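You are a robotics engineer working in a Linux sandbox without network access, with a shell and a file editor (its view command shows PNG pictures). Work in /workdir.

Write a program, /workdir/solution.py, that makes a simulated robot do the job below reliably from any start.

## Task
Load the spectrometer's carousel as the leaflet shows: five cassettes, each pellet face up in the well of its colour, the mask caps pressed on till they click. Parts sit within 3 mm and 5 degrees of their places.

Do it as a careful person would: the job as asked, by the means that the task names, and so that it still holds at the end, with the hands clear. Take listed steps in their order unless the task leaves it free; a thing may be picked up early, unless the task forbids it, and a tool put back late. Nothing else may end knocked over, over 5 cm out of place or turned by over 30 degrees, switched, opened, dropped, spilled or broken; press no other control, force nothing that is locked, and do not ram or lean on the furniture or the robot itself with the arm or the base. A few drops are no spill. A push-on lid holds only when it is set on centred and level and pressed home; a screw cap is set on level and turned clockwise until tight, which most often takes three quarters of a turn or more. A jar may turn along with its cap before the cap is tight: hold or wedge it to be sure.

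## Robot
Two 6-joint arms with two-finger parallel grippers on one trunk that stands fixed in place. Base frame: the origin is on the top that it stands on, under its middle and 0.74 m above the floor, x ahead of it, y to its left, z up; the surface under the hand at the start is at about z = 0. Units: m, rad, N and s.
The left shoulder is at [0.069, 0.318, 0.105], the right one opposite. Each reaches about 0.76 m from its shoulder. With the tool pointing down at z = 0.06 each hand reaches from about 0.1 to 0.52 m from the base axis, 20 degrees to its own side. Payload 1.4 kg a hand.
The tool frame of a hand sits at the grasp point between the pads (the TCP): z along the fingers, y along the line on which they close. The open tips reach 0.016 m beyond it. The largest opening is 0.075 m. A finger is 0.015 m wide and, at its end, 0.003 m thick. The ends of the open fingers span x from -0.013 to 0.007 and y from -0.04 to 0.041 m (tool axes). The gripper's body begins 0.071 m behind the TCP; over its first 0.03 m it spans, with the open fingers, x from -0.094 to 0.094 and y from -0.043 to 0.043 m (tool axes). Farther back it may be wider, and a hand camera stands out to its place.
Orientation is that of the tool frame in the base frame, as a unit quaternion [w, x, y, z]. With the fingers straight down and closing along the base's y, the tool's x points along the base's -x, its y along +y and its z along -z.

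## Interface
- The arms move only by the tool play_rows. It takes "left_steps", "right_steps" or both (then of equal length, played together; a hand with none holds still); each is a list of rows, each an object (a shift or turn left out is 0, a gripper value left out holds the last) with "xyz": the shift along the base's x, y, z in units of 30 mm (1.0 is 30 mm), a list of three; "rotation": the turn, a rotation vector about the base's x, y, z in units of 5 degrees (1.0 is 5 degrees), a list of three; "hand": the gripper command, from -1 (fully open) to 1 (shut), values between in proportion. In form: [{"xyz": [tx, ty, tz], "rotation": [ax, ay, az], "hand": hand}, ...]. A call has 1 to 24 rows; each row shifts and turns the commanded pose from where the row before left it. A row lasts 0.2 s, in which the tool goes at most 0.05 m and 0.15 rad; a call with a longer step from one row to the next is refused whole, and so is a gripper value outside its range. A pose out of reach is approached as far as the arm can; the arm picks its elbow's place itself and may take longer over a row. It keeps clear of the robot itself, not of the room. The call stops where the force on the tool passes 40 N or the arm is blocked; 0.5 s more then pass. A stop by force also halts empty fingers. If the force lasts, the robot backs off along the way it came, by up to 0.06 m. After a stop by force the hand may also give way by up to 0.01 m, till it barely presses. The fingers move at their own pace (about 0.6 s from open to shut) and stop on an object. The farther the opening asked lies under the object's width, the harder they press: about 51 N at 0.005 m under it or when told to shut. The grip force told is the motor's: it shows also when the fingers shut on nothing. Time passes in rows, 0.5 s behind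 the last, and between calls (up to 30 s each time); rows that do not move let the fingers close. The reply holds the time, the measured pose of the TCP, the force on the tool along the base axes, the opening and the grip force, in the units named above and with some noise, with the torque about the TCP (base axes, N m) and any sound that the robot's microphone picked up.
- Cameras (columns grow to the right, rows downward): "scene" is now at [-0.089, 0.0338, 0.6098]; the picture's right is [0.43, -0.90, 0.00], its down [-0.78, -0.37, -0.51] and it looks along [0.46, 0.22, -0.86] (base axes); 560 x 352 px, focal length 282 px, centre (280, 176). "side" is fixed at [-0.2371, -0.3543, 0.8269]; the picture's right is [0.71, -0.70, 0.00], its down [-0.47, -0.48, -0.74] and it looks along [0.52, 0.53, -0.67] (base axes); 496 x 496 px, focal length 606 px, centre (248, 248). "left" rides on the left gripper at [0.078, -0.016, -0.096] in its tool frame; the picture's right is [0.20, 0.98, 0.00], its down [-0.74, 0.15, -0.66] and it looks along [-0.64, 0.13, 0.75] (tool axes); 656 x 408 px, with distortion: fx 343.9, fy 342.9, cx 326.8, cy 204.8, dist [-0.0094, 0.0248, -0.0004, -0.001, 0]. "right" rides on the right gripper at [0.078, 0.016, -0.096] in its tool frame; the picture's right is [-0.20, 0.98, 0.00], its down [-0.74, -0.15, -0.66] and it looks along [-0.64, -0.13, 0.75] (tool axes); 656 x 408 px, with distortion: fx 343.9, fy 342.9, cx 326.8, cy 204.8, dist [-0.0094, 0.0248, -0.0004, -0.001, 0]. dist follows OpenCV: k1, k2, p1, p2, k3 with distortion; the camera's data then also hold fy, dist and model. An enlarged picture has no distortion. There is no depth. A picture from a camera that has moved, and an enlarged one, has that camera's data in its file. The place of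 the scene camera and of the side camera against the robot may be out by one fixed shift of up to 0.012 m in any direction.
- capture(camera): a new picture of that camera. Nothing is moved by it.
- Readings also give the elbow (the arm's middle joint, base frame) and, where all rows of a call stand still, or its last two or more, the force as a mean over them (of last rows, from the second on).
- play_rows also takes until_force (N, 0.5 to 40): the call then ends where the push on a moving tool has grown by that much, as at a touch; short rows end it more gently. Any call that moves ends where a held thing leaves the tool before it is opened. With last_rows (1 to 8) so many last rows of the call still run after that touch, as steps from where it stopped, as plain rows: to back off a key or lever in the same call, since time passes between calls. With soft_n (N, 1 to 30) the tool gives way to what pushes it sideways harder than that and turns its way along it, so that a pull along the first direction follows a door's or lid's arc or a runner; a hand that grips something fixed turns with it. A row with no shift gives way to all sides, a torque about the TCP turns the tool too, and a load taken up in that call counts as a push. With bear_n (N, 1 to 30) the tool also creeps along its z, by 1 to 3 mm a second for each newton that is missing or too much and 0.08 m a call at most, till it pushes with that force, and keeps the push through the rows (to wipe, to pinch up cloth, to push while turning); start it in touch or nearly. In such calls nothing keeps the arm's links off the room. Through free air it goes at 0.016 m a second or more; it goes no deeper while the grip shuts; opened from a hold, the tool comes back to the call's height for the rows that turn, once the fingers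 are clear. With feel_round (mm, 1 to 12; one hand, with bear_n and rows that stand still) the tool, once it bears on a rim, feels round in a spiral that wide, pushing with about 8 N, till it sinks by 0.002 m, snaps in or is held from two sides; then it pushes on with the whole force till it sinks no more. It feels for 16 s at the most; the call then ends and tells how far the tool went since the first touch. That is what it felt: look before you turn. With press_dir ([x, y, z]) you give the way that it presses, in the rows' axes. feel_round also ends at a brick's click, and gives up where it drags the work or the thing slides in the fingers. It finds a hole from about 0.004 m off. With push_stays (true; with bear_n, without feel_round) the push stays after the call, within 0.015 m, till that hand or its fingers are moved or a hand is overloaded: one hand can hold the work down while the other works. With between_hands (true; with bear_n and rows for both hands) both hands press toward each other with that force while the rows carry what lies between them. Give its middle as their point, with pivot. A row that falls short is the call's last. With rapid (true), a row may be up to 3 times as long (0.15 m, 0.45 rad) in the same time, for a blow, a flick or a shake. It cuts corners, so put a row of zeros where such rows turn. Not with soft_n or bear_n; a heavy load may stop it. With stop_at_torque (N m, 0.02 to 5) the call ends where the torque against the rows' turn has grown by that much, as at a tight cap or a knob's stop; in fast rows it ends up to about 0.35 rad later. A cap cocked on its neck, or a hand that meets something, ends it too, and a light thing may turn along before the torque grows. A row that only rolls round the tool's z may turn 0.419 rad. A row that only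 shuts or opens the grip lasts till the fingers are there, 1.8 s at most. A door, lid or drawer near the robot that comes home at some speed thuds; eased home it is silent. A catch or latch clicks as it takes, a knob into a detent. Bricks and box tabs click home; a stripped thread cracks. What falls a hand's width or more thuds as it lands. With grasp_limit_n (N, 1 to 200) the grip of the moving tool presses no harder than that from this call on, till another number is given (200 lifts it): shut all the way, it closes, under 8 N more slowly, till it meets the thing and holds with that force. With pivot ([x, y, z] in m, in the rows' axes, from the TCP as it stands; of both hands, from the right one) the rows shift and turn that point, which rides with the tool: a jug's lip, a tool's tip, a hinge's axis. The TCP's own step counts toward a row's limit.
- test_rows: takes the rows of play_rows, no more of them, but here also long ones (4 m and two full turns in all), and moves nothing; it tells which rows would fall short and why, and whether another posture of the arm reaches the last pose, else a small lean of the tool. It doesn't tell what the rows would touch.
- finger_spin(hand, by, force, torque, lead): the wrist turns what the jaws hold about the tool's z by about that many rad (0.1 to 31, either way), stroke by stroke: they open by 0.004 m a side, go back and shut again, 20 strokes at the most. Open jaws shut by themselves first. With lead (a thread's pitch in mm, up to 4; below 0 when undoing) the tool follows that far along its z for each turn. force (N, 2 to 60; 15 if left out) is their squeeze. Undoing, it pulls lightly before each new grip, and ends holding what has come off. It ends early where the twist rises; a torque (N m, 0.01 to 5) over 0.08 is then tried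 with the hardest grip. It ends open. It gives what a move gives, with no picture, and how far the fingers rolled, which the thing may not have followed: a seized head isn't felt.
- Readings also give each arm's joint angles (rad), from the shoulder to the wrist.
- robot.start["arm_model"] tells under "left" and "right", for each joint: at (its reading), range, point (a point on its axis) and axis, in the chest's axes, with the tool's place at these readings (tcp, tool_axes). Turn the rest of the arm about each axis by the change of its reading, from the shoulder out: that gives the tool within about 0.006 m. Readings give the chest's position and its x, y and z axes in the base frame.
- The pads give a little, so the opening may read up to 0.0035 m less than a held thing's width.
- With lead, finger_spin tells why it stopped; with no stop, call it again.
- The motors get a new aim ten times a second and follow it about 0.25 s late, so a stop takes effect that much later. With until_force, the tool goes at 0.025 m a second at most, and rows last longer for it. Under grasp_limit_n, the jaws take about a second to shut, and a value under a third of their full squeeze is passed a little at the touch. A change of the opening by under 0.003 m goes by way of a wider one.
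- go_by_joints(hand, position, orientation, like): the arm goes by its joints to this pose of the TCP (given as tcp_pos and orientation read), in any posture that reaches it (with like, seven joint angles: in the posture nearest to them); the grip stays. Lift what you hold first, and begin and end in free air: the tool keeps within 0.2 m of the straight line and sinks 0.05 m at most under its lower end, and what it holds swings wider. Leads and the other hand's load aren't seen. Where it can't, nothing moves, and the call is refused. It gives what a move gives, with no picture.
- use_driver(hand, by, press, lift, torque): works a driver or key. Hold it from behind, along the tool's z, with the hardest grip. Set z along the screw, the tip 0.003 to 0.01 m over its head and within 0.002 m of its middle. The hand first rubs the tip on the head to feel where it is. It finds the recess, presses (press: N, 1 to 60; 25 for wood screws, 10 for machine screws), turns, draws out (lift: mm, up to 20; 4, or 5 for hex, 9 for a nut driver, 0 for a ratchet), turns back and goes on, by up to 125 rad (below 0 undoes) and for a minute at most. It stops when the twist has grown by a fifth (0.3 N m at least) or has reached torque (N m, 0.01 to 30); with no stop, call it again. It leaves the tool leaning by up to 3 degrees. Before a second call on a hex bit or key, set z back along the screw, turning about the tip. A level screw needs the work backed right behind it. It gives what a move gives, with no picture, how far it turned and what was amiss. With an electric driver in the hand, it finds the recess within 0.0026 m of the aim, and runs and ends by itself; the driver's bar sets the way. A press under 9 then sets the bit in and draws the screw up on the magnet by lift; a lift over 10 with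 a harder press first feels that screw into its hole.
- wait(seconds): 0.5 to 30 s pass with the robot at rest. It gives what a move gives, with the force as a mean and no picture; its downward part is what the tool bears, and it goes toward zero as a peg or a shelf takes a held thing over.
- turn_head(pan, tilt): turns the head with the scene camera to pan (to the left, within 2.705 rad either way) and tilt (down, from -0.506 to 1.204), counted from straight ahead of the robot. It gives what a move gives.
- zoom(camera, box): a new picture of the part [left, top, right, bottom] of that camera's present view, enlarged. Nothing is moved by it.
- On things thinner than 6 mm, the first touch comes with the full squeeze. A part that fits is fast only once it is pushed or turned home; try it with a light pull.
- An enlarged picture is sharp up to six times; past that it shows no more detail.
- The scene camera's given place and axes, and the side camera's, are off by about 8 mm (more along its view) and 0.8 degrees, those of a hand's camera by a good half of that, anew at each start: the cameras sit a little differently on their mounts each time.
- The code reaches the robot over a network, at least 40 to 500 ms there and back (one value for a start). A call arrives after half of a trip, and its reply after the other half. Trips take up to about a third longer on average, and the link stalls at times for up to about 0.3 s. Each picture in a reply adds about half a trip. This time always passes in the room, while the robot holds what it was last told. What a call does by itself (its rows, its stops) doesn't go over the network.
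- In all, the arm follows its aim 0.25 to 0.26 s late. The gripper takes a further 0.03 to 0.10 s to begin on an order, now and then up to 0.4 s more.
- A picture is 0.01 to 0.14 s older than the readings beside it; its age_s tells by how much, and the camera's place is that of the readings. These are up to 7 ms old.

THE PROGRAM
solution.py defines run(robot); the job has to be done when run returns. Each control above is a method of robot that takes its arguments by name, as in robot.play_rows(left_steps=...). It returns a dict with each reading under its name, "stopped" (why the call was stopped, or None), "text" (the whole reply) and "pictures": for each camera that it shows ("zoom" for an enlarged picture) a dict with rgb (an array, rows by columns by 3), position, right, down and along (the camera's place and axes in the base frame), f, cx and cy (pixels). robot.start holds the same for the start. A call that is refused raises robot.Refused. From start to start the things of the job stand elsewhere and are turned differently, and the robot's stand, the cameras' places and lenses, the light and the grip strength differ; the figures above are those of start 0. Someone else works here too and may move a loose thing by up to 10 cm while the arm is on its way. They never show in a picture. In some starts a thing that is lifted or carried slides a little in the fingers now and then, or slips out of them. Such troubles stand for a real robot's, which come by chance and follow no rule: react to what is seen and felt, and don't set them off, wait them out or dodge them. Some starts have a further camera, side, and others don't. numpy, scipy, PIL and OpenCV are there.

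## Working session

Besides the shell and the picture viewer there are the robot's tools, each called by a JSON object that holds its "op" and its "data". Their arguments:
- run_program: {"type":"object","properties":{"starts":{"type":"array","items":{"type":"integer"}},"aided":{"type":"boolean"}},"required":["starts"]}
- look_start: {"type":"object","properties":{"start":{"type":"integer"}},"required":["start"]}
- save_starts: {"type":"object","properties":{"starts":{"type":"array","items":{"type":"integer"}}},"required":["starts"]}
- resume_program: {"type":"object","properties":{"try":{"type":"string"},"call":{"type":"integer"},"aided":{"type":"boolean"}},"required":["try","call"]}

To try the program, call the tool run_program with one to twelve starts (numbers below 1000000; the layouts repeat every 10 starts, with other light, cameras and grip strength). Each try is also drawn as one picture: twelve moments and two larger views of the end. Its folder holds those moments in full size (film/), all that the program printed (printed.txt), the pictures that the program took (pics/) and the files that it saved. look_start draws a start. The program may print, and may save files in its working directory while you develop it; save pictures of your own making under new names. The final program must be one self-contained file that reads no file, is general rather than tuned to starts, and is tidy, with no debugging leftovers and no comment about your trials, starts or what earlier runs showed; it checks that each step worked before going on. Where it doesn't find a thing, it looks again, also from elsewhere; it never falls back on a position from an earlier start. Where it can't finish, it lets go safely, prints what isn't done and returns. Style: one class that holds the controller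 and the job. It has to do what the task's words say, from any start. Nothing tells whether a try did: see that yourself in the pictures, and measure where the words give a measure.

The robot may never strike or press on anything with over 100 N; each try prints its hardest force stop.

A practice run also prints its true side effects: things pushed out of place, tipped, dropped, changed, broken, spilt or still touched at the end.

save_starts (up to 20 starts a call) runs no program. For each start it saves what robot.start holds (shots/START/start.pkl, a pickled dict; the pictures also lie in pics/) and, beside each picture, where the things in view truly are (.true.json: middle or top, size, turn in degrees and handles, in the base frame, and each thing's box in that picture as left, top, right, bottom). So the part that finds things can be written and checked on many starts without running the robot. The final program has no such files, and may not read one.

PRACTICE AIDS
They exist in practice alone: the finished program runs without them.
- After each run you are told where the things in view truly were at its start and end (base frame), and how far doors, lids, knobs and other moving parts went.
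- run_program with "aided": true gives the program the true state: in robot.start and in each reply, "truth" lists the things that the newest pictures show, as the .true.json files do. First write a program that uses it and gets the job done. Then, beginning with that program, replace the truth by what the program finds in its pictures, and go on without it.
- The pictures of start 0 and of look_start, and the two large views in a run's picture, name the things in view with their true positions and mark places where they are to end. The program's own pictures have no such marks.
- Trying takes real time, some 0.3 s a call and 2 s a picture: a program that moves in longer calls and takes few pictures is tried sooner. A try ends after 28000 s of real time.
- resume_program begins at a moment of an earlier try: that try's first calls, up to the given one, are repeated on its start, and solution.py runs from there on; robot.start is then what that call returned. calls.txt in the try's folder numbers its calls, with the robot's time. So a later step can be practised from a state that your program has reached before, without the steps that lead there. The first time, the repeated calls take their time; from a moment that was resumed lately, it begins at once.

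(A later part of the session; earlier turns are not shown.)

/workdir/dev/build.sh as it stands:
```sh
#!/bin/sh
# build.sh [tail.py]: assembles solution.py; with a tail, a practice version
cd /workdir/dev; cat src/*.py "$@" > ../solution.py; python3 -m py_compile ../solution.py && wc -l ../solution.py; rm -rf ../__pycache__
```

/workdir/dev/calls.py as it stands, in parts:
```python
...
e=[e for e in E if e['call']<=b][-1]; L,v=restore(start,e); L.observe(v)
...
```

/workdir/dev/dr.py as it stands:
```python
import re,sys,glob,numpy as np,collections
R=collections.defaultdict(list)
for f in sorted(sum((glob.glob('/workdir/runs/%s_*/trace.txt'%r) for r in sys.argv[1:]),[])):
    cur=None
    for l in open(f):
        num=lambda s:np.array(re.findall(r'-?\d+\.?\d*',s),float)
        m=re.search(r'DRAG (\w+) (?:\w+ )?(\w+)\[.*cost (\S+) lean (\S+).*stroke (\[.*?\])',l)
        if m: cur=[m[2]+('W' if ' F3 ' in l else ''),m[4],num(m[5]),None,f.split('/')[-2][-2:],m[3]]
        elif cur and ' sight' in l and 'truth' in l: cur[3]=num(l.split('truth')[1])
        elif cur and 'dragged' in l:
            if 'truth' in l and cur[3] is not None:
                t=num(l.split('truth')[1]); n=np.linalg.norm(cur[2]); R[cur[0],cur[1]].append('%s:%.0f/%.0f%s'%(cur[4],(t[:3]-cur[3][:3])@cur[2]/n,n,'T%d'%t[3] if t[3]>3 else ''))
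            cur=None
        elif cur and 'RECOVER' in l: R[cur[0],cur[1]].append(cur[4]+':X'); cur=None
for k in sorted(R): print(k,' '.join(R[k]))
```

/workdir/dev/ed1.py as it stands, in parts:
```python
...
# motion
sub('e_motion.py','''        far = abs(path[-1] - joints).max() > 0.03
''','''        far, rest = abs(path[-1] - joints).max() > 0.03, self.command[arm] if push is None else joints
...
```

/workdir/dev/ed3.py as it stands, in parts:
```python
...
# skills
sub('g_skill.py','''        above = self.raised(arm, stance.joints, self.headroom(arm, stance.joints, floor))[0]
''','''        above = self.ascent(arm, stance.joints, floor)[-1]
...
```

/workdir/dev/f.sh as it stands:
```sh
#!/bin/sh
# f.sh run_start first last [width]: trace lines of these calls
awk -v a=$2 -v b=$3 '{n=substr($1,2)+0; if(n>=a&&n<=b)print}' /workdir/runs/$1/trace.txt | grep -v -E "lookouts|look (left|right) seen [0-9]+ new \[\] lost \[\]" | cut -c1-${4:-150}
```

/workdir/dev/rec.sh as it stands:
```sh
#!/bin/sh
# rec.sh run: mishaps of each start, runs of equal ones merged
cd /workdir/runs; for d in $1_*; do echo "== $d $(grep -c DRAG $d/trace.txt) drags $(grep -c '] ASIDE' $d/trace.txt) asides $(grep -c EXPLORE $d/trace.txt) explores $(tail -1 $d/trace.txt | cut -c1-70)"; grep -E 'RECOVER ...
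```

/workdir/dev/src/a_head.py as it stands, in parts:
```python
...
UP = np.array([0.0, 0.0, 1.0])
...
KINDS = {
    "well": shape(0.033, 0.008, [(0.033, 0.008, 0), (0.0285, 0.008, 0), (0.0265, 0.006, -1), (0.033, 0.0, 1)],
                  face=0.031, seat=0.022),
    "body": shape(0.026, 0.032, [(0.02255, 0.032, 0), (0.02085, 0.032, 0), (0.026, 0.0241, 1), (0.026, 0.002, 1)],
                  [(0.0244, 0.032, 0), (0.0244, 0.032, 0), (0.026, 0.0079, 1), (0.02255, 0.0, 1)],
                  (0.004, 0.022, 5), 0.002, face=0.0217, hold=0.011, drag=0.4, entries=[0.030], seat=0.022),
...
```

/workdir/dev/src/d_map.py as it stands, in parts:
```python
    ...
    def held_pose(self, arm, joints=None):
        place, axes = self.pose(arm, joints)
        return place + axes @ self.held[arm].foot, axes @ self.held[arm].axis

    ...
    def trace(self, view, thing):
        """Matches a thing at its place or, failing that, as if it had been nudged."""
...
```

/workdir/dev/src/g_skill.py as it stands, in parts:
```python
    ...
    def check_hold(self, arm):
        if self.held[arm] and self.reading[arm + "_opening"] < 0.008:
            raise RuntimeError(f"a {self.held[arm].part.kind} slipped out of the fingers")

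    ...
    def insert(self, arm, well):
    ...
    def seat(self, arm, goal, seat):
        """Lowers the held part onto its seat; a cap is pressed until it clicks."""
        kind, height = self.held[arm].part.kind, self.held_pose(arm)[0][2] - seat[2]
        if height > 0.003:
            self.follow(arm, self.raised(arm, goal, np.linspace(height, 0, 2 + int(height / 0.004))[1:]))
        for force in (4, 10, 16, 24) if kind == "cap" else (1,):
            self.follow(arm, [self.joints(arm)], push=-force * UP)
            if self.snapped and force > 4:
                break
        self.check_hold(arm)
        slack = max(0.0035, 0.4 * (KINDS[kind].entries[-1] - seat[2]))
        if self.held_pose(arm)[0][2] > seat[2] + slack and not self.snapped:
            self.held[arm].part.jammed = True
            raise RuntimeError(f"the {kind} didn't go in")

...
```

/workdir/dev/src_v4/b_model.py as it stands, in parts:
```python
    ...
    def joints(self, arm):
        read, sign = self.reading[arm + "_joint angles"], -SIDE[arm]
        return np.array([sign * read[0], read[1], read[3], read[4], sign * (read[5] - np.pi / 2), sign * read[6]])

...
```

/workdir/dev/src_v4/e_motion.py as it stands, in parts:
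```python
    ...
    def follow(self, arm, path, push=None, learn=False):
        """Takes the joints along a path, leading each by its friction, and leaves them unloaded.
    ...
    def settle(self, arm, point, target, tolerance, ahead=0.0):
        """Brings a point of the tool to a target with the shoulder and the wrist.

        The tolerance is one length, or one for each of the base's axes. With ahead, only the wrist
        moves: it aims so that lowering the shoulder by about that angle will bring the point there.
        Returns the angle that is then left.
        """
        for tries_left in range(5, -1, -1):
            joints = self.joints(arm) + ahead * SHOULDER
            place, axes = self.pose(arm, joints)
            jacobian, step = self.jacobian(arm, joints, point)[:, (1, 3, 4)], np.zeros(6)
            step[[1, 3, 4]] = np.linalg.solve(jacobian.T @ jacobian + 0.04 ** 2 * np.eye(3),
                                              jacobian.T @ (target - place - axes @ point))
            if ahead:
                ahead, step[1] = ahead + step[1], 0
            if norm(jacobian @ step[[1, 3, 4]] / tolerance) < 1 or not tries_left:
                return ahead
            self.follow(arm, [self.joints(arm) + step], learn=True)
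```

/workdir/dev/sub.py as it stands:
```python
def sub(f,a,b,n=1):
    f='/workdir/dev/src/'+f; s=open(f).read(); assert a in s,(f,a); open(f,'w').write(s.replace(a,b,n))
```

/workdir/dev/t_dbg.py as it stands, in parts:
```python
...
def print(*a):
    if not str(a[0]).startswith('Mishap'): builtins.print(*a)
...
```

```bash
cd /workdir/dev; cat calls.py; python3 calls.py 032_start51 511 521 left; cat > st.py <<'E'
"""st.py runs: settle statistics before entering"""
import re,sys,glob,numpy as np,collections
R=[]
for f in sorted(sum((glob.glob('/workdir/runs/%s_*/trace.txt'%r) for r in sys.argv[1:]),[])):
    L=open(f).read().split('\n')
    for a,b in zip(L,L[1:]):
        if 'settle' in a and 'entered' in b:
            v=np.array(re.findall(r'-?\d+\.?\d*',a.split('->')[1]),float); e=np.array(re.findall(r'-?\d+\.?\d*',b.split('entered')[1]),float)
            R.append((np.hypot(*v[:2]),v[3],np.hypot(*e[:2]),f.split('/')[-2],a.split(']')[0]))
r=np.array([x[:3] for x in R]); print(len(r),np.percentile(r[:,0],[50,90,99]),np.bincount(r[:,1].astype(int)),np.percentile(r[:,2],[50,90,99]))
for x in R:
    if x[0]>1 or x[2]>2: print(x)
E
python3 st.py 032
```

```text
"""calls.py run a b arm: joint readings and true tcp for play_rows calls"""
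from ld import *
start,E=logs(sys.argv[1]); a,b=map(int,sys.argv[2:4]); arm=sys.argv[4]
e=[e for e in E if e['call']<=b][-1]; L,v=restore(start,e); L.observe(v)
C=pickle.load(open('/workdir/runs/%s/calls.pkl'%sys.argv[1],'rb'))
for n,tag,rows,r,*more in C:
    if a<=n<=b:
        L.reading=r; q=L.joints(arm); p,ax=L.pose(arm)
        print(n,tag,rows,'q',q*1e3,'tcp',p*1e3,'F',np.array(r[arm+'_ft_force']),'w %.1f'%(r[arm+'_opening']*1e3),r['stopped'] or '')
print(L.extra_lag[arm]*1e3)
511 insert 12 q [-162.    75.  1738.  1042.   -10.2    7. ] tcp [377.5 244.1 126. ] F [-2.7  1.4 -1. ] w 37.8 
513 insert 11 q [-162.    82.  1829.   932.   -24.2    7. ] tcp [381.4 245.9 101.5] F [ 1.   0.9 -0.3] w 37.8 
514 insert 3 q [-168.    82.  1829.   932.   -19.2    5. ] tcp [381.  243.1 101.5] F [-1.5  0.9 -1.5] w 37.8 
515 insert 3 q [-168.    82.  1829.   932.   -33.2    7. ] tcp [381.3 245.5 101.5] F [-1.3  1.  -1.5] w 37.8 
516 insert 3 q [-166.    82.  1829.   932.   -31.2    7. ] tcp [381.4 245.8 101.5] F [ 1.5 -0.7 -0.2] w 37.8 
517 insert 3 q [-168.    82.  1829.   927.   -28.2    7. ] tcp [382.4 244.5 101.7] F [ 0.4  1.2 -1.1] w 37.8 
518 insert 3 q [-166.    80.  1829.   941.   -35.2    7. ] tcp [379.3 246.8 101.9] F [ 4.7 -0.5  0.2] w 37.8 
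519 insert 6 q [-166.    86.  1829.   939.   -33.2    7. ] tcp [379.8 246.4 100.1] F [-2.3 -1.   2.3] w 37.8 
520 insert 10 q [-166.    87.  1887.   833.   -24.2    5. ] tcp [389.  243.4  86.9] F [3.  0.2 8.6] w 37.7 
521 insert 3 q [-168.    87.  1885.   833.   -26.2    5. ] tcp [389.5 243.   87.5] F [0.2 1.4 2.7] w 37.7 
[[ 0.   0.   0.   0.   0.   0. ]
 [ 0.   4.   0.   7.4  7.9  0. ]
 [ 0.   5.   0.  -0.9  3.5  0. ]]
270 [ 0.41231056  1.35118285 16.89895828] [ 9 51 46 35 36 93] [ 0.9486833   2.10309187 28.43006179]
(np.float64(1.2), np.float64(5.0), np.float64(1.236931687685298), '032_start40', '[276 v45')
(np.float64(1.118033988749895), np.float64(5.0), np.float64(0.7615773105863908), '032_start40', '[303 v48')
(np.float64(0.1), np.float64(1.0), np.float64(2.12602916254693), '032_start40', '[501 v72')
(np.float64(1.118033988749895), np.float64(5.0), np.float64(1.3453624047073711), '032_start41', '[105 v25')
(np.float64(1.414213562373095), np.float64(5.0), np.float64(1.1704699910719627), '032_start41', '[321 v51')
(np.float64(1.3416407864998738), np.float64(5.0), np.float64(0.7615773105863908), '032_start41', '[671 v114')
(np.float64(2.3194827009486403), np.float64(5.0), np.float64(0.8602325267042626), '032_start42', '[634 v91')
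(np.float64(1.503329637837291), np.float64(5.0), np.float64(0.9), '032_start43', '[234 v42')
(np.float64(1.3), np.float64(5.0), np.float64(1.3152946437965907), '032_start43', '[394 v63')
(np.float64(1.140175425099138), np.float64(5.0), np.float64(3.1144823004794873), '032_start44', '[619 v85')
(np.float64(1.004987562112089), np.float64(5.0), np.float64(1.2041594578792296), '032_start44', '[653 v88')
(np.float64(0.2), np.float64(3.0), np.float64(2.1023796041628637), '032_start44', '[747 v95')
(np.float64(1.019803902718557), np.float64(5.0), np.float64(2.2561028345356955), '032_start46', '[172 v50')
(np.float64(14.727525250360292), np.float64(5.0), np.float64(19.744872752185564), '032_start46', '[303 v69')
(np.float64(20.768485741623053), np.float64(5.0), np.float64(25.49215565620138), '032_start46', '[319 v71')
(np.float64(27.356169322476422), np.float64(5.0), np.float64(41.73104360065778), '032_start46', '[335 v73')
(np.float64(31.438193332314757), np.float64(5.0), np.float64(48.296169620374656), '032_start46', '[368 v77')
(np.float64(6.640030120413611), np.float64(5.0), np.float64(11.681181447096865), '032_start46', '[406 v83')
(np.float64(15.16047492659778), np.float64(5.0), np.float64(34.96927222576987), '032_start46', '[498 v107')
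(np.float64(12.376186811776881), np.float64(5.0), np.float64(16.348700254148646), '032_start46', '[555 v117')
(np.float64(12.180722474467597), np.float64(5.0), np.float64(22.060145058453266), '032_start46', '[568 v118')
(np.float64(14.818906842274163), np.float64(5.0), np.float64(23.843657437566076), '032_start46', '[581 v119')
(np.float64(1.8681541692269406), np.float64(5.0), np.float64(1.4212670403551897), '032_start47', '[609 v99')
(np.float64(0.41231056256176607), np.float64(4.0), np.float64(2.1633307652783937), '032_start48', '[64 v17')
(np.float64(0.223606797749979), np.float64(1.0), np.float64(2.220360331117452), '032_start48', '[150 v28')
(np.float64(1.2041594578792294), np.float64(5.0), np.float64(0.223606797749979), '032_start48', '[379 v57')
(np.float64(0.2), np.float64(4.0), np.float64(3.3526109228480423), '032_start48', '[552 v78')
(np.float64(0.894427190999916), np.float64(5.0), np.float64(2.5), '032_start48', '[559 v78')
(np.float64(0.5), np.float64(4.0), np.float64(4.32781700167648), '032_start48', '[585 v81')
(np.float64(1.004987562112089), np.float64(5.0), np.float64(2.7459060435491964), '032_start48', '[623 v84')
(np.float64(1.40356688476182), np.float64(5.0), np.float64(1.9924858845171274), '032_start48', '[630 v84')
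(np.float64(0.2), np.float64(4.0), np.float64(2.247220505424423), '032_start48', '[655 v87')
(np.float64(0.1414213562373095), np.float64(5.0), np.float64(2.1840329667841556), '032_start48', '[662 v87')
(np.float64(0.5099019513592785), np.float64(4.0), np.float64(2.2561028345356955), '032_start48', '[690 v90')
(np.float64(1.6124515496597098), np.float64(5.0), np.float64(1.5652475842498528), '032_start49', '[71 v19')
(np.float64(1.2806248474865698), np.float64(5.0), np.float64(2.3086792761230392), '032_start49', '[93 v22')
(np.float64(1.5297058540778354), np.float64(5.0), np.float64(1.3341664064126335), '032_start49', '[165 v31')
(np.float64(2.3853720883753127), np.float64(5.0), np.float64(1.019803902718557), '032_start49', '[300 v49')
(np.float64(2.202271554554524), np.float64(5.0), np.float64(1.8384776310850237), '032_start49', '[323 v52')
(np.float64(1.4866068747318506), np.float64(5.0), np.float64(1.5620499351813308), '032_start49', '[347 v55')
(np.float64(1.9104973174542799), np.float64(5.0), np.float64(2.1095023109728985), '032_start49', '[429 v65')
(np.float64(0.7280109889280518), np.float64(5.0), np.float64(2.563201123595259), '032_start49', '[454 v68')
(np.float64(1.3453624047073711), np.float64(5.0), np.float64(1.140175425099138), '032_start49', '[461 v68')
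(np.float64(1.6155494421403511), np.float64(5.0), np.float64(2.435159132377184), '032_start49', '[536 v75')
(np.float64(3.257299494980466), np.float64(5.0), np.float64(1.131370849898476), '032_start49', '[590 v81')
(np.float64(0.5), np.float64(5.0), np.float64(3.228002478313795), '032_start49', '[660 v90')
(np.float64(1.019803902718557), np.float64(5.0), np.float64(1.8027756377319946), '032_start49', '[667 v90')
(np.float64(1.2), np.float64(5.0), np.float64(0.8), '032_start51', '[388 v55')
(np.float64(3.6891733491393435), np.float64(5.0), np.float64(2.9154759474226504), '032_start51', '[518 v71')
(np.float64(1.96468827043885), np.float64(5.0), np.float64(0.41231056256176607), '032_start51', '[580 v79')
(np.float64(1.2), np.float64(5.0), np.float64(1.3341664064126335), '032_start51', '[632 v85')
(np.float64(1.5), np.float64(5.0), np.float64(1.886796226411321), '032_start51', '[879 v111')
(np.float64(3.4014702703389896), np.float64(5.0), np.float64(1.2806248474865698), '032_start56', '[340 v61')
(np.float64(1.5620499351813308), np.float64(5.0), np.float64(0.7071067811865475), '032_start56', '[583 v92')
```

```bash
cd /workdir/dev; cat > /tmp/ed.py <<'E'
import sys; sys.path.insert(0,'/workdir/dev')
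from sub import sub
sub('e_motion.py','''        for tries_left in range(5, -1, -1):
''','''        for leniency in (1, 1, 1, 1, 1.3, 1.6, 2, 2.5, 3, np.inf):
''')
sub('e_motion.py','''/ tolerance) < 1 or not tries_left:''','''/ tolerance) < leniency:''')
sub('g_skill.py','''        for force in (4, 10, 16, 24) if kind == "cap" else (1,):
            self.follow(arm, [self.joints(arm)], push=-force * UP)
            if self.snapped and force > 4:
                break
        self.check_hold(arm)
        slack = max(0.0035, 0.4 * (KINDS[kind].entries[-1] - seat[2]))
        if self.held_pose(arm)[0][2] > seat[2] + slack and not self.snapped:
''','''        slack = max(0.004, 0.4 * (KINDS[kind].entries[-1] - seat[2]))
        for force in (4, 10, 16, 24) if kind == "cap" else (1, 3):
            self.follow(arm, [self.joints(arm)], push=-force * UP)
            down = self.held_pose(arm)[0][2] < seat[2] + slack
            if (self.snapped and force > 4) if kind == "cap" else down:
                break
        self.check_hold(arm)
        if not (down or self.snapped):
''')
E
python3 /tmp/ed.py && ./build.sh t_dbg.py
```

```text
1922 ../solution.py
```

{"op": "run_program", "data": {"starts": [45,46,60,61,62,63,64,65,66,67,68,69], "aided": true}}

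```text
start 45: the simulator could not run this start; take another

start 46: the simulator could not run this start; take another

start 60: the simulator could not run this start; take another

start 61: the simulator could not run this start; take another

start 62: the simulator could not run this start; take another

start 63: the simulator could not run this start; take another

start 64: the simulator could not run this start; take another

start 65: the simulator could not run this start; take another

start 66: the simulator could not run this start; take another

start 67: the simulator could not run this start; take another

start 68: the simulator could not run this start; take another

start 69: the simulator could not run this start; take another
```

```bash
ls -lt /workdir/runs | head -8; df -h /workdir /tmp | cat; du -sh /workdir/runs
```

```text
total 416
drwxr-xr-x 4 agent agent 4096 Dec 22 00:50 036_start60
drwxr-xr-x 4 agent agent 4096 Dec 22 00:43 036_start67
drwxr-xr-x 4 agent agent 4096 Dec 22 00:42 036_start62
drwxr-xr-x 4 agent agent 4096 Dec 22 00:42 036_start63
drwxr-xr-x 4 agent agent 4096 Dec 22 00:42 036_start68
drwxr-xr-x 4 agent agent 4096 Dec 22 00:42 036_start69
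drwxr-xr-x 4 agent agent 4096 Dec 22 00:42 036_start64
Filesystem      Size  Used Avail Use% Mounted on
/dev/vda        252G  5.0G   77G   7% /
/dev/vda        252G  5.0G   77G   7% /
3.3G	/workdir/runs
```

```bash
cd /workdir/runs; for d in 036_*; do echo "== $d: $(ls $d | tr '\n' ' ')"; tail -2 $d/trace.txt 2>/dev/null | cut -c1-160; tail -3 $d/printed.txt 2>/dev/null | cut -c1-200; done; du -sh 036_*; ls /workdir/runs | wc -l
```

```text
== 036_start45: log.pkl log1.pkl pics printed.txt solution.py trace.txt 
[554 v83]   look right seen 1 new [] lost [] missing []
[554 v83]   sight [ 0.1 -0.   0. ] q 0.82 
== 036_start46: log.pkl log1.pkl pics printed.txt solution.py trace.txt 
[562 v91]   look left seen 5 new [] lost [] missing []
[562 v91]   hold dfoot [ 0.1  0.  -0.5] daxis [-1.6  0.   0.5] at [399.9 190.7  98. ] truth[406. 195.  98.] tilt 1
[65 v20]    !! stopped in row 21 (right hand): the force on the tool passed its limit at 40 N (the readings are from after the stop); the commanded pose is now the measur
== 036_start60: calls.pkl end.pkl log.pkl log1.pkl pics printed.txt solution.py trace.txt 
[545 v75]   check off [-0.1  0.3] lean [0.2 0.1] q 0.98 
[549 v75] END stacks [4, 4, 4, 4, 4] real 1217 sim 945
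[549 v75] END stacks [4, 4, 4, 4, 4] real 1217 sim 945
== 036_start61: log.pkl log1.pkl pics printed.txt solution.py trace.txt 
[557 v83]   settle [ 0.4 -1.4 -4.4] -> [0.1 0.5 0. ] in 1
[558 v83]   entered [0.  1.3 0.4] (mouth 3)
== 036_start62: log.pkl log1.pkl pics printed.txt solution.py trace.txt 
[547 v77]   look left seen 1 new [] lost [] missing []
[547 v77]   hold dfoot [0.6 0.2 0.2] daxis [-0.8 -0.   0.4] at [539.5 190.4  90.9] truth[531. 188.  90.] tilt 1
== 036_start63: log.pkl log1.pkl pics printed.txt solution.py trace.txt 
[498 v75]    ~ play_rows ['heard: snap']
[498 v75]   seated [-1.5 -2.2 -0.3] snap True F [-0.4, 1.3, 8.4] truth[372. 340.  62.] tilt 1
== 036_start64: log.pkl log1.pkl pics printed.txt solution.py trace.txt 
[491 v75] DRAG left support[639.3 531. ]~[ 0.1 -1.  -0. ] cost 48.7 lean 0.95 open 0 q [ 10.  49.  74.   6. -26.  67.] F1 stroke [-18.6  -7.2  -0. ] truth[654. 
[491 v75]   lookouts [array([ 2.5,  0.7, 51.6]), array([-53.4,  41.9,  51.6]), array([-27.3,   3.9,  91.6])] 0.1s
[332 v53]    !! stopped in row 9 (left hand): the held thing left the tool; the commanded pose is now the measured one | []
== 036_start65: log.pkl log1.pkl pics printed.txt solution.py trace.txt 
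[567 v79] PICK right cap[ 422.4 -501.8] cost 0.0 lean 0.30 open 69 q [-30.  27.  93.  45.  -1.  -1.]
[567 v79]   lookouts [array([-0.,  0., 46.]), array([-26.,  15.,  86.]), array([17.5, 30.3, 86. ])] 0.2s
== 036_start66: log.pkl log1.pkl pics printed.txt solution.py trace.txt 
[563 v91] INSERT pellet green well[394.9 342.3]
[563 v91]   lookouts [array([29.9,  3. , 27. ]), array([-0., -0., 67.]), array([-3.5, 34.8, 27. ])] 0.2s
[107 v26]    !! stopped in row 11 (left hand): the held thing left the tool; the commanded pose is now the measured one | []
== 036_start67: log.pkl log1.pkl pics printed.txt solution.py trace.txt 
[553 v78] INSERT cap orange well[379.9 140.7]
[553 v78]   lookouts [array([30. ,  1.1, 50.7]), array([-0. ,  0. , 90.7]), array([-1.3, 35. , 50.7])] 0.3s
== 036_start68: log.pkl log1.pkl pics printed.txt solution.py trace.txt 
[564 v78]   settle [-0.7 -2.9 -3.8] -> [-0.4 -0.1 -0.1] in 1
[565 v78]   entered [-0.7  0.  13. ] (mouth 21)
== 036_start69: log.pkl log1.pkl pics printed.txt solution.py trace.txt 
[532 v79] INSERT cap green well[ 370.2 -174.8]
[532 v79]   lookouts [array([29.3,  6.2, 50.7]), array([-0. , -0. , 90.7]), array([  7.2, -34.2,  50.7])] 0.3s
75M	036_start45
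80M	036_start46
67M	036_start60
76M	036_start61
66M	036_start62
65M	036_start63
67M	036_start64
72M	036_start65
81M	036_start66
70M	036_start67
69M	036_start68
70M	036_start69
104
```

```bash
cd /workdir/dev; ./rec.sh 036 110 20; python3 dr.py 036; python3 st.py 036 | cut -c1-150 | head -20; ./f.sh 036_start46 55 75 170
```

```text
== 036_start45 2 drags 4 asides 2 explores [554 v83]   sight [ 0.1 -0.   0. ] q 0.82 
  [159v34] the right arm stopped: it fell short 
  [165v35] a body needs another grasp 
== 036_start46 3 drags 11 asides 6 explores [562 v91]   hold dfoot [ 0.1  0.  -0.5] daxis [-1.6  0.   0.5] at [399
  [65v20] !! stopped in row 21 (right hand): the force on the tool passed its limit at 40 N (the readings are from after 
  [67v20] the right arm stopped: stopped in row 21 (right hand): the force on the tool passed its limit at 40 N (the rea 
  [467v79] the left arm stopped: it fell short 
  [485v80] left hand would fall short: row 8 (row 8: the arm would meet the robot's body; short by 0.008 m and 0.0 rad; n 
== 036_start60 0 drags 0 asides 0 explores [549 v75] END stacks [4, 4, 4, 4, 4] real 1217 sim 945
== 036_start61 9 drags 8 asides 3 explores [558 v83]   entered [0.  1.3 0.4] (mouth 3)
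  [417v67] a support isn't where it was 
== 036_start62 9 drags 12 asides 0 explores [547 v77]   hold dfoot [0.6 0.2 0.2] daxis [-0.8 -0.   0.4] at [539.5 
  [49v16] a body isn't where it was 
  [438v65] a support isn't where it was 
  [443v66] a support lies otherwise than it seemed 
== 036_start63 0 drags 4 asides 4 explores [498 v75]   seated [-1.5 -2.2 -0.3] snap True F [-0.4, 1.3, 8.4] truth
== 036_start64 24 drags 5 asides 2 explores [491 v75]   lookouts [array([ 2.5,  0.7, 51.6]), array([-53.4,  41.9, 
  [49v16] a body isn't where it was 
  [332v53] !! stopped in row 9 (left hand): the held thing left the tool; the commanded pose is now the measured one | [] 
  [334v53] the left arm stopped: stopped in row 9 (left hand): the held thing left the tool; the commanded pose is now th 
== 036_start65 2 drags 2 asides 3 explores [567 v79]   lookouts [array([-0.,  0., 46.]), array([-26.,  15.,  86.]
  [166v35] the right arm stopped: it fell short 
== 036_start66 3 drags 11 asides 9 explores [563 v91]   lookouts [array([29.9,  3. , 27. ]), array([-0., -0., 67.]
  [107v26] !! stopped in row 11 (left hand): the held thing left the tool; the commanded pose is now the measured one | [ 
  [109v26] the left arm stopped: stopped in row 11 (left hand): the held thing left the tool; the commanded pose is now t 
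  [494v83] left hand would fall short: row 20 (row 20: the arm would meet the robot's body; short by 0.014 m and 0.157 ra 
  [510v84] left hand would fall short: row 8 (row 8: the arm would meet the robot's body; short by 0.018 m and 0.0 rad; n 
== 036_start67 3 drags 6 asides 0 explores [553 v78]   lookouts [array([30. ,  1.1, 50.7]), array([-0. ,  0. , 90
  [49v16] a body isn't where it was 
  [132v26] the hand doesn't come to rest at a body 
== 036_start68 2 drags 4 asides 0 explores [565 v78]   entered [-0.7  0.  13. ] (mouth 21)
  [119v25] the hand doesn't come to rest at a body 
  [408v59] the left arm stopped: it fell short 
== 036_start69 1 drags 4 asides 0 explores [532 v79]   lookouts [array([29.3,  6.2, 50.7]), array([-0. , -0. , 90
('body', '1.25') 61:24/40
('body', '1.35') 61:24/40
('bodyW', '0.95') 46:40/40 61:40/40 62:38/40 64:27/31 66:38/40 67:40/40 68:39/40
('bodyW', '1.00') 62:37/40 64:38/40 68:35/40
('bodyW', '1.05') 46:41/40 61:39/40 66:41/40 67:40/40
('bodyW', '1.10') 64:39/40
('bodyW', '1.15') 61:41/40 67:39/40
('pellet', '0.60') 46:39/40 66:44/40
('pelletW', '0.95') 45:40/40 65:39/40 69:40/40
('pelletW', '1.05') 45:40/40 65:40/40
('support', '0.95') 62:6/40T90 64:-5/40T90 64:1/20T90 64:7/40T90 64:-1/25T90 64:5/29T90 64:0/27T90 64:7/23T90 64:12/25T90 64:3/20T90 64:0/20T90 64:7/20T90 64:-1/20T90 64:1/20T90 64:-18/20T90 64:-4/20T90 64:3/20T90 64:4/20T90 64:1/20T90 64:0/20T90 64:0/20T90
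('support', '1.00') 61:27/40T89
('support', '1.10') 62:38/40T90
('support', '1.15') 61:39/40T89
('support', '1.25') 61:X 62:X
('support', '1.30') 62:X
('support', '1.40') 61:42/40T90 62:20/40T90 62:40/40T90
('supportW', '1.05') 62:41/40
190 [0.4        0.61147987 0.99323348] [ 9 32 44 24 33 31  8  7  2] [0.72456062 1.32268962 1.74642492]
(np.float64(1.1704699910719627), np.float64(7.0), np.float64(0.8246211251235321), '036_start62', '[524 v74')
(np.float64(1.019803902718557), np.float64(6.0), np.float64(1.5524174696260025), '036_start65', '[401 v60')
(np.float64(0.31622776601683794), np.float64(5.0), np.float64(2.1540659228538015), '036_start66', '[176 v44')
[63 v20]   base [ 8.3 -4.1 -2. ] off [0.3 0.2 0.3 2.8 1.3 0.2] mount [ 0.9 -3.7 -0.1]
[65 v20]    !! stopped in row 21 (right hand): the force on the tool passed its limit at 40 N (the readings are from after the stop); the commanded pose is now the measur
[67 v20] RECOVER RuntimeError: the right arm stopped: stopped in row 21 (right hand): the force on the tool passed its limit at 40 N (the readings are from after the stop
[67 v20] EXPLORE ['pellet']
[70 v21] EXPLORE ['pellet']
[73 v22] EXPLORE ['pellet']
```

```bash
cd /workdir/dev; sed -n 1,60p ../runs/036_start46/trace.txt | cut -c1-200 | tail -32; cat ld.py; cat tv.py
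```

```text
[67 v20] EXPLORE ['pellet']
[70 v21]   look right seen 1 new [] lost [] missing ['pellet']
[70 v21] EXPLORE ['pellet']
[73 v22]   look right seen 1 new [] lost [] missing ['pellet']
[73 v22] EXPLORE ['pellet']
[76 v23]   look right seen 2 new [] lost [] missing ['pellet']
[76 v23] EXPLORE ['pellet']
[82 v24]   look scene seen 8 new  lost [] missing []
[84 v25]   look scene seen 4 new  lost [] missing []
[86 v26]   look scene seen 0 new  lost [] missing []
[88 v27]   look scene seen 0 new  lost [] missing []
[90 v28]   look scene seen 7 new  lost [] missing []
[92 v29]   look scene seen 11 new  lost [] missing []
[94 v30]   look scene seen 0 new  lost [] missing []
[96 v31]   look scene seen 0 new  lost [] missing []
[98 v32]   look scene seen 4 new  lost [] missing []
[100 v33]   look scene seen 1 new  lost [] missing []
[102 v34]   look scene seen 0 new  lost [] missing []
[103 v34] PICK left body[273.9 398. ] cost 0.8 lean 0.40 open 66 q [ 29.  -9. 136.  40.  16.  43.]
[103 v34]   lookouts [array([-0., -0., 47.]), array([-28.8,   8.4,  87. ]), array([ 19., -42.,  47.])] 0.3s
[107 v35]   look left seen 10 new [] lost [] missing []
[107 v35]   sight [0.1 0.2 0. ] q 0.91 truth[280. 402.  16.] tilt 0
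[108 v35]   settle [ 0.6 -0.5 -1.1] -> [ 0.6 -0.5 -1.1] in 0
[109 v35]   settle [ 0.1  0.6 -0.4] -> [ 0.1  0.6 -0.4] in 0
[111 v35]   held w 49.9 foot err [-0.1  0.  -0.4]
[111 v35] INSERT body black well[427.8 257.5]
[111 v35]   lookouts [array([-0.,  0., 36.]), array([ -3.4, -34.8,  76. ]), array([ 26.5, -37.7,  36. ])] 0.3s
[114 v36]   look left seen 7 new [] lost [] missing []
[114 v36]   hold dfoot [ 0.2  0.3 -0.2] daxis [-0.4  0.   0.2] at [423.8 257.7  66.7] truth[430. 262.  67.] tilt 1
[119 v36]   settle [-1.9  1.2 -3.8] -> [0.1 0.4 0. ] in 4
[120 v36]   entered [-1.   0.5  1.9] (mouth 8)
[121 v36]   seated [-1.1  0.5  1.5] snap False F [1.4, -0.9, 0.9] truth[433. 262.  39.] tilt 0
import pickle,glob,json,time,sys,os
sys.path.insert(0,'/workdir/dev')
exec(compile(''.join(open(f).read() for f in sorted(glob.glob('/workdir/dev/src/*.py'))),'/workdir/solution.py','exec'))
from plot import grid
np.set_printoptions(precision=1,suppress=True,linewidth=200)
def load(name):
    D=pickle.load(open(glob.glob('/workdir/runs/%s/log.pkl'%name)[0],'rb'))
    for e in D['log']: e['pic']['rgb']=cv2.imdecode(e['pic'].pop('png'),1)
    return D
def draw(L,view,fits,k=1,lab=None):
    im=cv2.resize(view.rgb[:,:,::-1].copy(),None,fx=k,fy=k)
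    im[cv2.resize(cv2.morphologyEx(view.covered,cv2.MORPH_GRADIENT,np.ones((2,2))),None,fx=k,fy=k)>0]=(0,255,0)
    for f in fits:
        _,px,_,sh=L.outline(view,f.kind,f.foot,f.axis); col={'well':(255,255,0),'body':(255,255,255),'support':(0,255,0),'pellet':(255,0,255),'cap':(0,0,255)}[f.kind]
        for p in px[sh]: cv2.circle(im,tuple(np.int32((p+.5)*k)),0 if k<2 else 1,col,-1)
        cv2.putText(im,'%s%d'%(f.kind[0],f.quality*100) if lab is None else lab(f),tuple(np.int32(L.project(view,f.top)[0]*k)),0,.45,col,1)
    return im
import zlib
def logs(name):
    E=[]
    for f in sorted(glob.glob('/workdir/runs/%s/log*.pkl'%name)):
        f=open(f,'rb')
        while True:
            try: E.append(pickle.load(f))
            except EOFError: break
    return E[0],E[1:]
def restore(start,e):
    L=CarouselLoader(Record(start=start)); d=pickle.loads(zlib.decompress(e if isinstance(e,bytes) else e['state']))
    for k in('doubt','inland','votes'): d[k]=np.float64(d[k])
    L.__dict__.update(d)
    for t in L.things: t.__dict__.setdefault('fallen',False)
    if isinstance(e,bytes): return L
    pic=dict(e['pic']); pic['rgb']=cv2.imdecode(pic.pop('png'),1); return L,L.view_of(e['cam'],pic)
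"""tv.py run view... [-k kind] [-d]: replays views (numbered from 1 as in trace.txt)"""
from ld import *
a=sys.argv[1:]; kinds=a[a.index('-k')+1].split(',') if '-k' in a else []
start,E=logs(a[0]); ims=[]
for i in [int(x) for x in a[1:] if x.isdigit()]:
    L,v=restore(start,E[i-1]); things=list(L.things); L.observe(v,L.missing() or ORDER if '-d' in a else ()); F=[Record(kind=x.kind,foot=L.foot(x),top=L.top(x),axis=x.axis,quality=x.fit.quality) for x in v.seen]
    for x in things:
        if x.kind in kinds and x not in v.seen:
            pts,_,_,sh=L.outline(v,x.kind,L.foot(x),x.axis); scr=v.screens+[L.cylinder(o) for o in things if o is not x]; share=np.mean(sh&~L.shadowed(v,pts,scr))
            if sh.mean()>.1:
                f=L.fit(v,x.kind,L.foot(x),x.axis,scr); print(i,x.kind,x.colour,L.foot(x)*1e3,'shown %.2f share %.2f'%(sh.mean(),share),f and ('q %.2f'%f.quality,L.colour_of(v,f,scr,x.colour),(f.top-L.top(x))*1e3,'s %.1f'%L.correct(v,L.top(x),f.top,f.spread,x.slot,True)))
    if v.camera in SIDE and L.held[v.camera]:
        f=L.fit(v,L.held[v.camera].part.kind,*L.held_pose(v.camera),lean=.06); F+=[f] if f else []
    im=draw(L,v,F); cv2.putText(im,str(i),(5,20),0,.7,(0,255,255),2); ims.append(im)
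cv2.imwrite('/tmp/a.png',grid(ims,min(3,len(ims))))
```

```bash
cd /workdir/dev; grep -E "DRAG|dragged|RECOVER|PICK.*support|sight.*tilt" ../runs/036_start64/trace.txt | awk '/support/||f{f=1;print}' | cut -c1-190 | head -60
```

```text
[204 v37] PICK left support[425.8 508.9] cost 0.0 lean 0.30 open 53 q [31. 26. 90. 45. -0. -2.]
[208 v38]   sight [0.  0.2 0. ] q 0.96 truth[424. 515.  20.] tilt 0
[228 v40] PICK left support[517.3 240.7] cost 0.1 lean 0.30 open 53 q [-6. 34. 78. 49.  1. -2.]
[231 v41]   sight [0.  0.1 0. ] q 0.96 truth[515. 247.  20.] tilt 0
[251 v43] PICK left support[512.1 409.3] cost 0.0 lean 0.30 open 53 q [15. 35. 75. 50.  0. -2.]
[254 v44]   sight [ 0. -0.  0.] q 0.97 truth[510. 416.  20.] tilt 0
[277 v46] PICK left support[674.2 403.9] cost 4.7 lean 0.80 open 53 q [11. 47. 65. 20.  0. -2.] ASIDE
[280 v47]   sight [ 0.1 -0.   0. ] q 0.77 truth[673. 410.  20.] tilt 0
[296 v49] PICK left support[451.7 358.8] cost 0.1 lean 0.30 open 53 q [10. 20. 99. 43.  0. -2.]
[299 v50]   sight [-0.2 -0.1  0. ] q 0.97 truth[449. 365.  20.] tilt 0
[320 v52] PICK left support[674.3 576. ] cost 5.4 lean 1.00 open 53 q [25. 53. 62.  5.  0. -2.] ASIDE
[323 v53]   sight [0.2 0.1 0. ] q 0.87 truth[673. 582.  20.] tilt 0
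[334 v53] RECOVER RuntimeError: the left arm stopped: stopped in row 9 (left hand): the held thing left the tool; the commanded pose is now the measured one
[341 v55] DRAG left support[677.2 540.5]~[-0. -1.  0.] cost 48.7 lean 0.95 open 0 q [ 13.  52.  69.   4. -15.  77.] F1 stroke [-37.4 -14.2  -0. ] truth[675. 527.  20.] tilt 90
[346 v56]   sight [ 0.3 -0.6  0. ] q 0.75 truth[675. 527.  20.] tilt 90
[351 v56]   dragged truth[681. 526.  20.] tilt 90
[351 v56] DRAG left support[651.3 530. ]~[-0. -1. -0.] cost 48.7 lean 0.95 open 0 q [ 11.  48.  76.   2. -21.  72.] F1 stroke [-18.7  -7.1  -0. ] truth[681. 526.  20.] tilt 90
[354 v57]   sight [32.7  8.7  0. ] q 0.98 truth[681. 526.  20.] tilt 90
[360 v57]   dragged truth[680. 526.  20.] tilt 90
[360 v57] DRAG left support[670.7 533.7]~[-0. -1. -0.] cost 48.7 lean 0.95 open 0 q [ 11.  53.  68.   6. -21.  72.] F1 stroke [-37.4 -14.   -0. ] truth[680. 526.  20.] tilt 90
[363 v58]   sight [11.2  6.9  0. ] q 0.83 truth[680. 526.  20.] tilt 90
[366 v58]   dragged truth[673. 526.  20.] tilt 90
[366 v58] DRAG left support[655.9 530.8]~[-0. -1. -0.] cost 48.7 lean 0.95 open 0 q [ 11.  49.  74.   3. -21.  72.] F1 stroke [-23.4  -8.8  -0. ] truth[673. 526.  20.] tilt 90
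[369 v59]   sight [19.6  9.3  0. ] q 0.98 truth[673. 526.  20.] tilt 90
[373 v59]   dragged truth[674. 525.  19.] tilt 90
[373 v59] DRAG left support[658.5 534. ]~[-0. -1. -0.] cost 48.7 lean 0.95 open 0 q [ 12.  50.  72.   4. -21.  72.] F1 stroke [-27.4 -10.4  -0. ] truth[674. 525.  19.] tilt 90
[376 v60]   sight [17.4  5.9  0. ] q 0.81 truth[674. 525.  19.] tilt 90
[380 v60]   dragged truth[669. 524.  19.] tilt 90
[380 v60] DRAG left support[656.5 532.6]~[-0. -1. -0.] cost 48.7 lean 0.95 open 0 q [ 11.  50.  73.   3. -21.  72.] F1 stroke [-25.5  -9.7  -0. ] truth[669. 524.  19.] tilt 90
[383 v61]   sight [14.   4.4  0. ] q 0.71 truth[669. 524.  19.] tilt 90
[388 v61]   dragged truth[669. 524.  19.] tilt 90
[388 v61] DRAG left support[651.8 530.1]~[ 0. -1. -0.] cost 48.7 lean 0.95 open 0 q [ 11.  49.  75.   3. -21.  72.] F1 stroke [-21.4  -8.1  -0. ] truth[669. 524.  19.] tilt 90
[391 v62]   sight [16.9  6.1  0. ] q 0.68 truth[669. 524.  19.] tilt 90
[395 v62]   dragged truth[662. 523.  20.] tilt 90
[395 v62] DRAG left support[653.8 530.5]~[ 0. -1. -0.] cost 48.7 lean 0.95 open 0 q [ 11.  49.  74.   3. -21.  72.] F1 stroke [-23.4  -8.8  -0. ] truth[662. 523.  20.] tilt 90
[398 v63]   sight [7.7 6.5 0. ] q 0.67 truth[662. 523.  20.] tilt 90
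[402 v63]   dragged truth[649. 523.  20.] tilt 90
[402 v63] DRAG left support[645.  530.9]~[ 0. -1. -0.] cost 48.7 lean 0.95 open 0 q [ 11.  47.  78.   2. -21.  72.] F1 stroke [-18.7  -7.2  -0. ] truth[649. 523.  20.] tilt 90
[405 v64]   sight [4.3 3.6 0. ] q 0.74 truth[649. 523.  20.] tilt 90
[409 v64]   dragged truth[646. 523.  19.] tilt 90
[409 v64] DRAG left support[636.3 529.4]~[ 0. -1. -0.] cost 48.7 lean 0.95 open 0 q [ 10.  48.  76.   5. -27.  67.] F1 stroke [-18.6  -7.2  -0. ] truth[646. 523.  19.] tilt 90
[412 v65]   sight [10.2  6.3  0. ] q 0.98 truth[646. 523.  19.] tilt 90
[417 v65]   dragged truth[646. 522.  19.] tilt 90
[417 v65] DRAG left support[633.3 530.7]~[ 0.1 -1.  -0. ] cost 48.7 lean 0.95 open 0 q [ 10.  48.  77.   4. -27.  67.] F1 stroke [-18.6  -7.3  -0. ] truth[646. 522.  19.] tilt 90
[420 v66]   sight [12.8  4.4  0. ] q 0.98 truth[646. 522.  19.] tilt 90
[424 v66]   dragged truth[639. 522.  19.] tilt 90
[424 v66] DRAG left support[633.2 529.9]~[ 0. -1. -0.] cost 48.7 lean 0.95 open 0 q [ 10.  48.  77.   4. -27.  67.] F1 stroke [-18.6  -7.3  -0. ] truth[639. 522.  19.] tilt 90
[427 v67]   sight [5.5 5.  0. ] q 0.96 truth[639. 522.  19.] tilt 90
[431 v67]   dragged truth[640. 522.  20.] tilt 90
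[431 v67] DRAG left support[625.6 529.9]~[ 0. -1. -0.] cost 48.8 lean 0.95 open 0 q [ 10.  46.  79.   3. -27.  67.] F1 stroke [-18.6  -7.4  -0. ] truth[640. 522.  20.] tilt 90
[434 v68]   sight [14.9  5.3  0. ] q 0.96 truth[640. 522.  20.] tilt 90
[438 v68]   dragged truth[639. 522.  19.] tilt 90
[438 v68] DRAG left support[627.4 530. ]~[ 0. -1. -0.] cost 48.7 lean 0.95 open 0 q [ 10.  46.  79.   3. -27.  67.] F1 stroke [-18.6  -7.3  -0. ] truth[639. 522.  19.] tilt 90
[441 v69]   sight [9.2 5.5 0. ] q 0.96 truth[639. 522.  19.] tilt 90
[445 v69]   dragged truth[658. 523.  20.] tilt 90
[445 v69] DRAG left support[623.5 530.4]~[ 0.1 -1.  -0. ] cost 49.1 lean 0.95 open 0 q [ 11.  46.  80.   3. -27.  67.] F1 stroke [-18.6  -7.4  -0. ] truth[658. 523.  20.] tilt 90
[448 v70]   sight [33.9  5.3  0. ] q 1.00 truth[658. 523.  20.] tilt 90
[452 v70]   dragged truth[662. 523.  20.] tilt 90
[452 v70] DRAG left support[644.5 530.5]~[ 0.1 -1.  -0. ] cost 48.7 lean 0.95 open 0 q [ 11.  47.  78.   2. -21.  72.] F1 stroke [-18.7  -7.2  -0. ] truth[662. 523.  20.] tilt 90
[455 v71]   sight [15.6  5.8  0. ] q 0.72 truth[662. 523.  20.] tilt 90
```

```bash
cd /workdir/dev; for s in 61 62; do echo == $s; grep -E "DRAG|dragged|RECOVER|PICK.*support.*(ASIDE|axis)|spot" ../runs/036_start$s/trace.txt | awk '/DRAG.*support/||f{f=1;print}' | cut -c1-175 | head -24; done; grep -n "base" ../runs/036_start6[12]/trace.txt; sed -n 17,29p ../runs/036_start46/trace.txt | cut -c1-250
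```

```text
== 61
[399 v63] DRAG left support[781.8 571.7] cost 29.5 lean 1.40 open 0 q [ 20.  78.  42. -21. -12. -90.] F1 stroke [-37.5 -13.8  -0. ] truth[788. 568.  20.] tilt 0
[408 v64]   dragged truth[748. 554.  20.] tilt 90
[408 v64] DRAG left support[754.9 561.6] cost 25.0 lean 1.25 open 0 q [ 20.  71.  50. -12. -12. -92.] F1 stroke [-37.5 -13.8  -0. ] truth[748. 554.  20.] tilt 90
[417 v67] RECOVER RuntimeError: a support isn't where it was
[418 v67] DRAG left support[757.6 567.3]~[-0.9 -0.4 -0. ] cost 49.5 lean 1.15 open 0 q [19. 66. 53. -5.  8. 96.] F1 stroke [-37.5 -13.9  -0. ] truth[748. 554.  20.] tilt 90
[427 v68]   dragged truth[712. 539.  19.] tilt 89
[427 v68] DRAG left support[731.7 556. ]~[-0.9 -0.4  0. ] cost 48.9 lean 1.00 open 0 q [17. 61. 55.  6.  1. 93.] F1 stroke [-37.5 -13.9  -0. ] truth[712. 539.  19.] tilt 89
[438 v69]   dragged truth[686. 532.  19.] tilt 89
[438 v69] PICK left support[696.7 539.7]~[-0.9 -0.4  0. ] cost 4.8 lean 0.90 open 53 q [20. 58. 53. 17. -1.  2.] ASIDE axis [-0.9 -0.4  0. ]
[455 v70]   spot [450. 410.   0.] axis [0. 0. 1.] fall 0.07 lean 0.60 1.0s
== 62
[356 v54] DRAG left support[743.2 475.3] cost 19.2 lean 1.05 open 0 q [12. 64. 52.  6.  7. 95.] F3 stroke [-38.8  -9.8  -0. ] truth[733. 472.  20.] tilt 0
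[364 v55]   dragged truth[693. 463.  20.] tilt 0
[364 v55] PICK left support[715.8 468.3] cost 5.4 lean 1.00 open 53 q [13. 55. 59. 10. -2. -1.] ASIDE
[379 v56]   spot [550. 390.   0.] axis [0. 0. 1.] fall 0.00 lean 1.00 0.3s
[415 v61] DRAG left support[833.6 391.2] cost 29.6 lean 1.40 open 0 q [  6.  79.  41. -19. -13. -93.] F1 stroke [-39.7  -4.5  -0. ] truth[822. 387.  20.] tilt 0
[428 v62]   dragged truth[802. 385.  19.] tilt 90
[428 v62] DRAG left support[805.2 388. ] cost 25.1 lean 1.25 open 0 q [  5.  71.  49. -10.   8.  93.] F1 stroke [-39.7  -4.5  -0. ] truth[802. 385.  19.] tilt 90
[438 v65] RECOVER RuntimeError: a support isn't where it was
[439 v65] DRAG left support[791.5 383.8]~[ 1.   0.2 -0. ] cost 50.3 lean 1.30 open 0 q [  6.  73.  48. -14. -13. -94.] F1 stroke [-39.7  -4.5  -0. ] truth[802. 385.  19.] tilt
[443 v66] RECOVER RuntimeError: a support lies otherwise than it seemed
[444 v66] DRAG left support[829.7 394.5]~[-0.9 -0.3 -0. ] cost 51.3 lean 1.40 open 0 q [  9.  75.  49. -22.  23.  94.] F1 stroke [-39.7  -4.5  -0. ] truth[802. 385.  19.] tilt
[456 v67]   dragged truth[762. 382.  19.] tilt 90
[456 v67] DRAG left support[802.3 392.2]~[-1.  -0.3 -0. ] cost 49.9 lean 1.10 open 0 q [   3.   66.   50.    5.  -25. -103.] F1 stroke [-39.7  -4.5  -0. ] truth[762. 382.  19.
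[467 v68]   dragged truth[724. 380.  19.] tilt 90
[467 v68] DRAG left support[762.6 387.9]~[-0.9 -0.3 -0. ] cost 48.7 lean 0.95 open 0 q [ 10.  58.  58.  11.   1. -88.] F1 stroke [-39.7  -4.5  -0. ] truth[724. 380.  19.] tilt
[477 v69]   dragged truth[718. 378.  19.] tilt 90
[477 v69] PICK left support[723.8 386.4]~[-0.9 -0.3 -0. ] cost 4.6 lean 0.90 open 53 q [ 5. 53. 63. 14. -8. -5.] ASIDE axis [-0.9 -0.3 -0. ]
[493 v70]   spot [460. 420.   0.] axis [0. 0. 1.] fall 0.06 lean 0.60 0.3s
../runs/036_start61/trace.txt:17:[45 v15]   base [-7.2  4.4 -2.2] off [ 0.4 -0.3  0.3 -0.3  1.3 -1.5] mount [-2.6  3.4 -3.5]
../runs/036_start61/trace.txt:28:[68 v21]   base [-9.5  1.5  0.6] off [ 0.4 -0.1 -0.  -0.3  1.2 -0.4] mount [-2.8  1.1  4. ]
../runs/036_start62/trace.txt:17:[45 v15]   base [-1.1  2.9 -0.8] off [ 0.7 -0.2 -0.2 -1.7  2.3  0.8] mount [1.9 5.  1.3]
[45 v15]   base [-16.7  -4.5  -0.3] off [-0.4 -0.2 -0.2 -2.7 -0.2 -0.1] mount [-3.  -0.5 -2.2]
[45 v15] EXPLORE ['pellet']
[48 v16]   look left seen 8 new ['black pellet[113.6 347.2]'] lost [] missing ['pellet']
[48 v16] EXPLORE ['pellet']
[48 v16] CALIBRATE right
[54 v17]   look right seen 16 new [] lost [] missing ['pellet']
[57 v18]   look right seen 12 new [] lost [] missing ['pellet']
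[60 v19]   look right seen 12 new [] lost [] missing ['pellet']
[63 v20]   look right seen 12 new [] lost [] missing ['pellet']
[63 v20]   base [ 8.3 -4.1 -2. ] off [0.3 0.2 0.3 2.8 1.3 0.2] mount [ 0.9 -3.7 -0.1]
[65 v20]    !! stopped in row 21 (right hand): the force on the tool passed its limit at 40 N (the readings are from after the stop); the commanded pose is now the measured one | []
[67 v20] RECOVER RuntimeError: the right arm stopped: stopped in row 21 (right hand): the force on the tool passed its limit at 40 N (the readings are from after the stop); the commanded pose is now the measured one
[67 v20] EXPLORE ['pellet']
```

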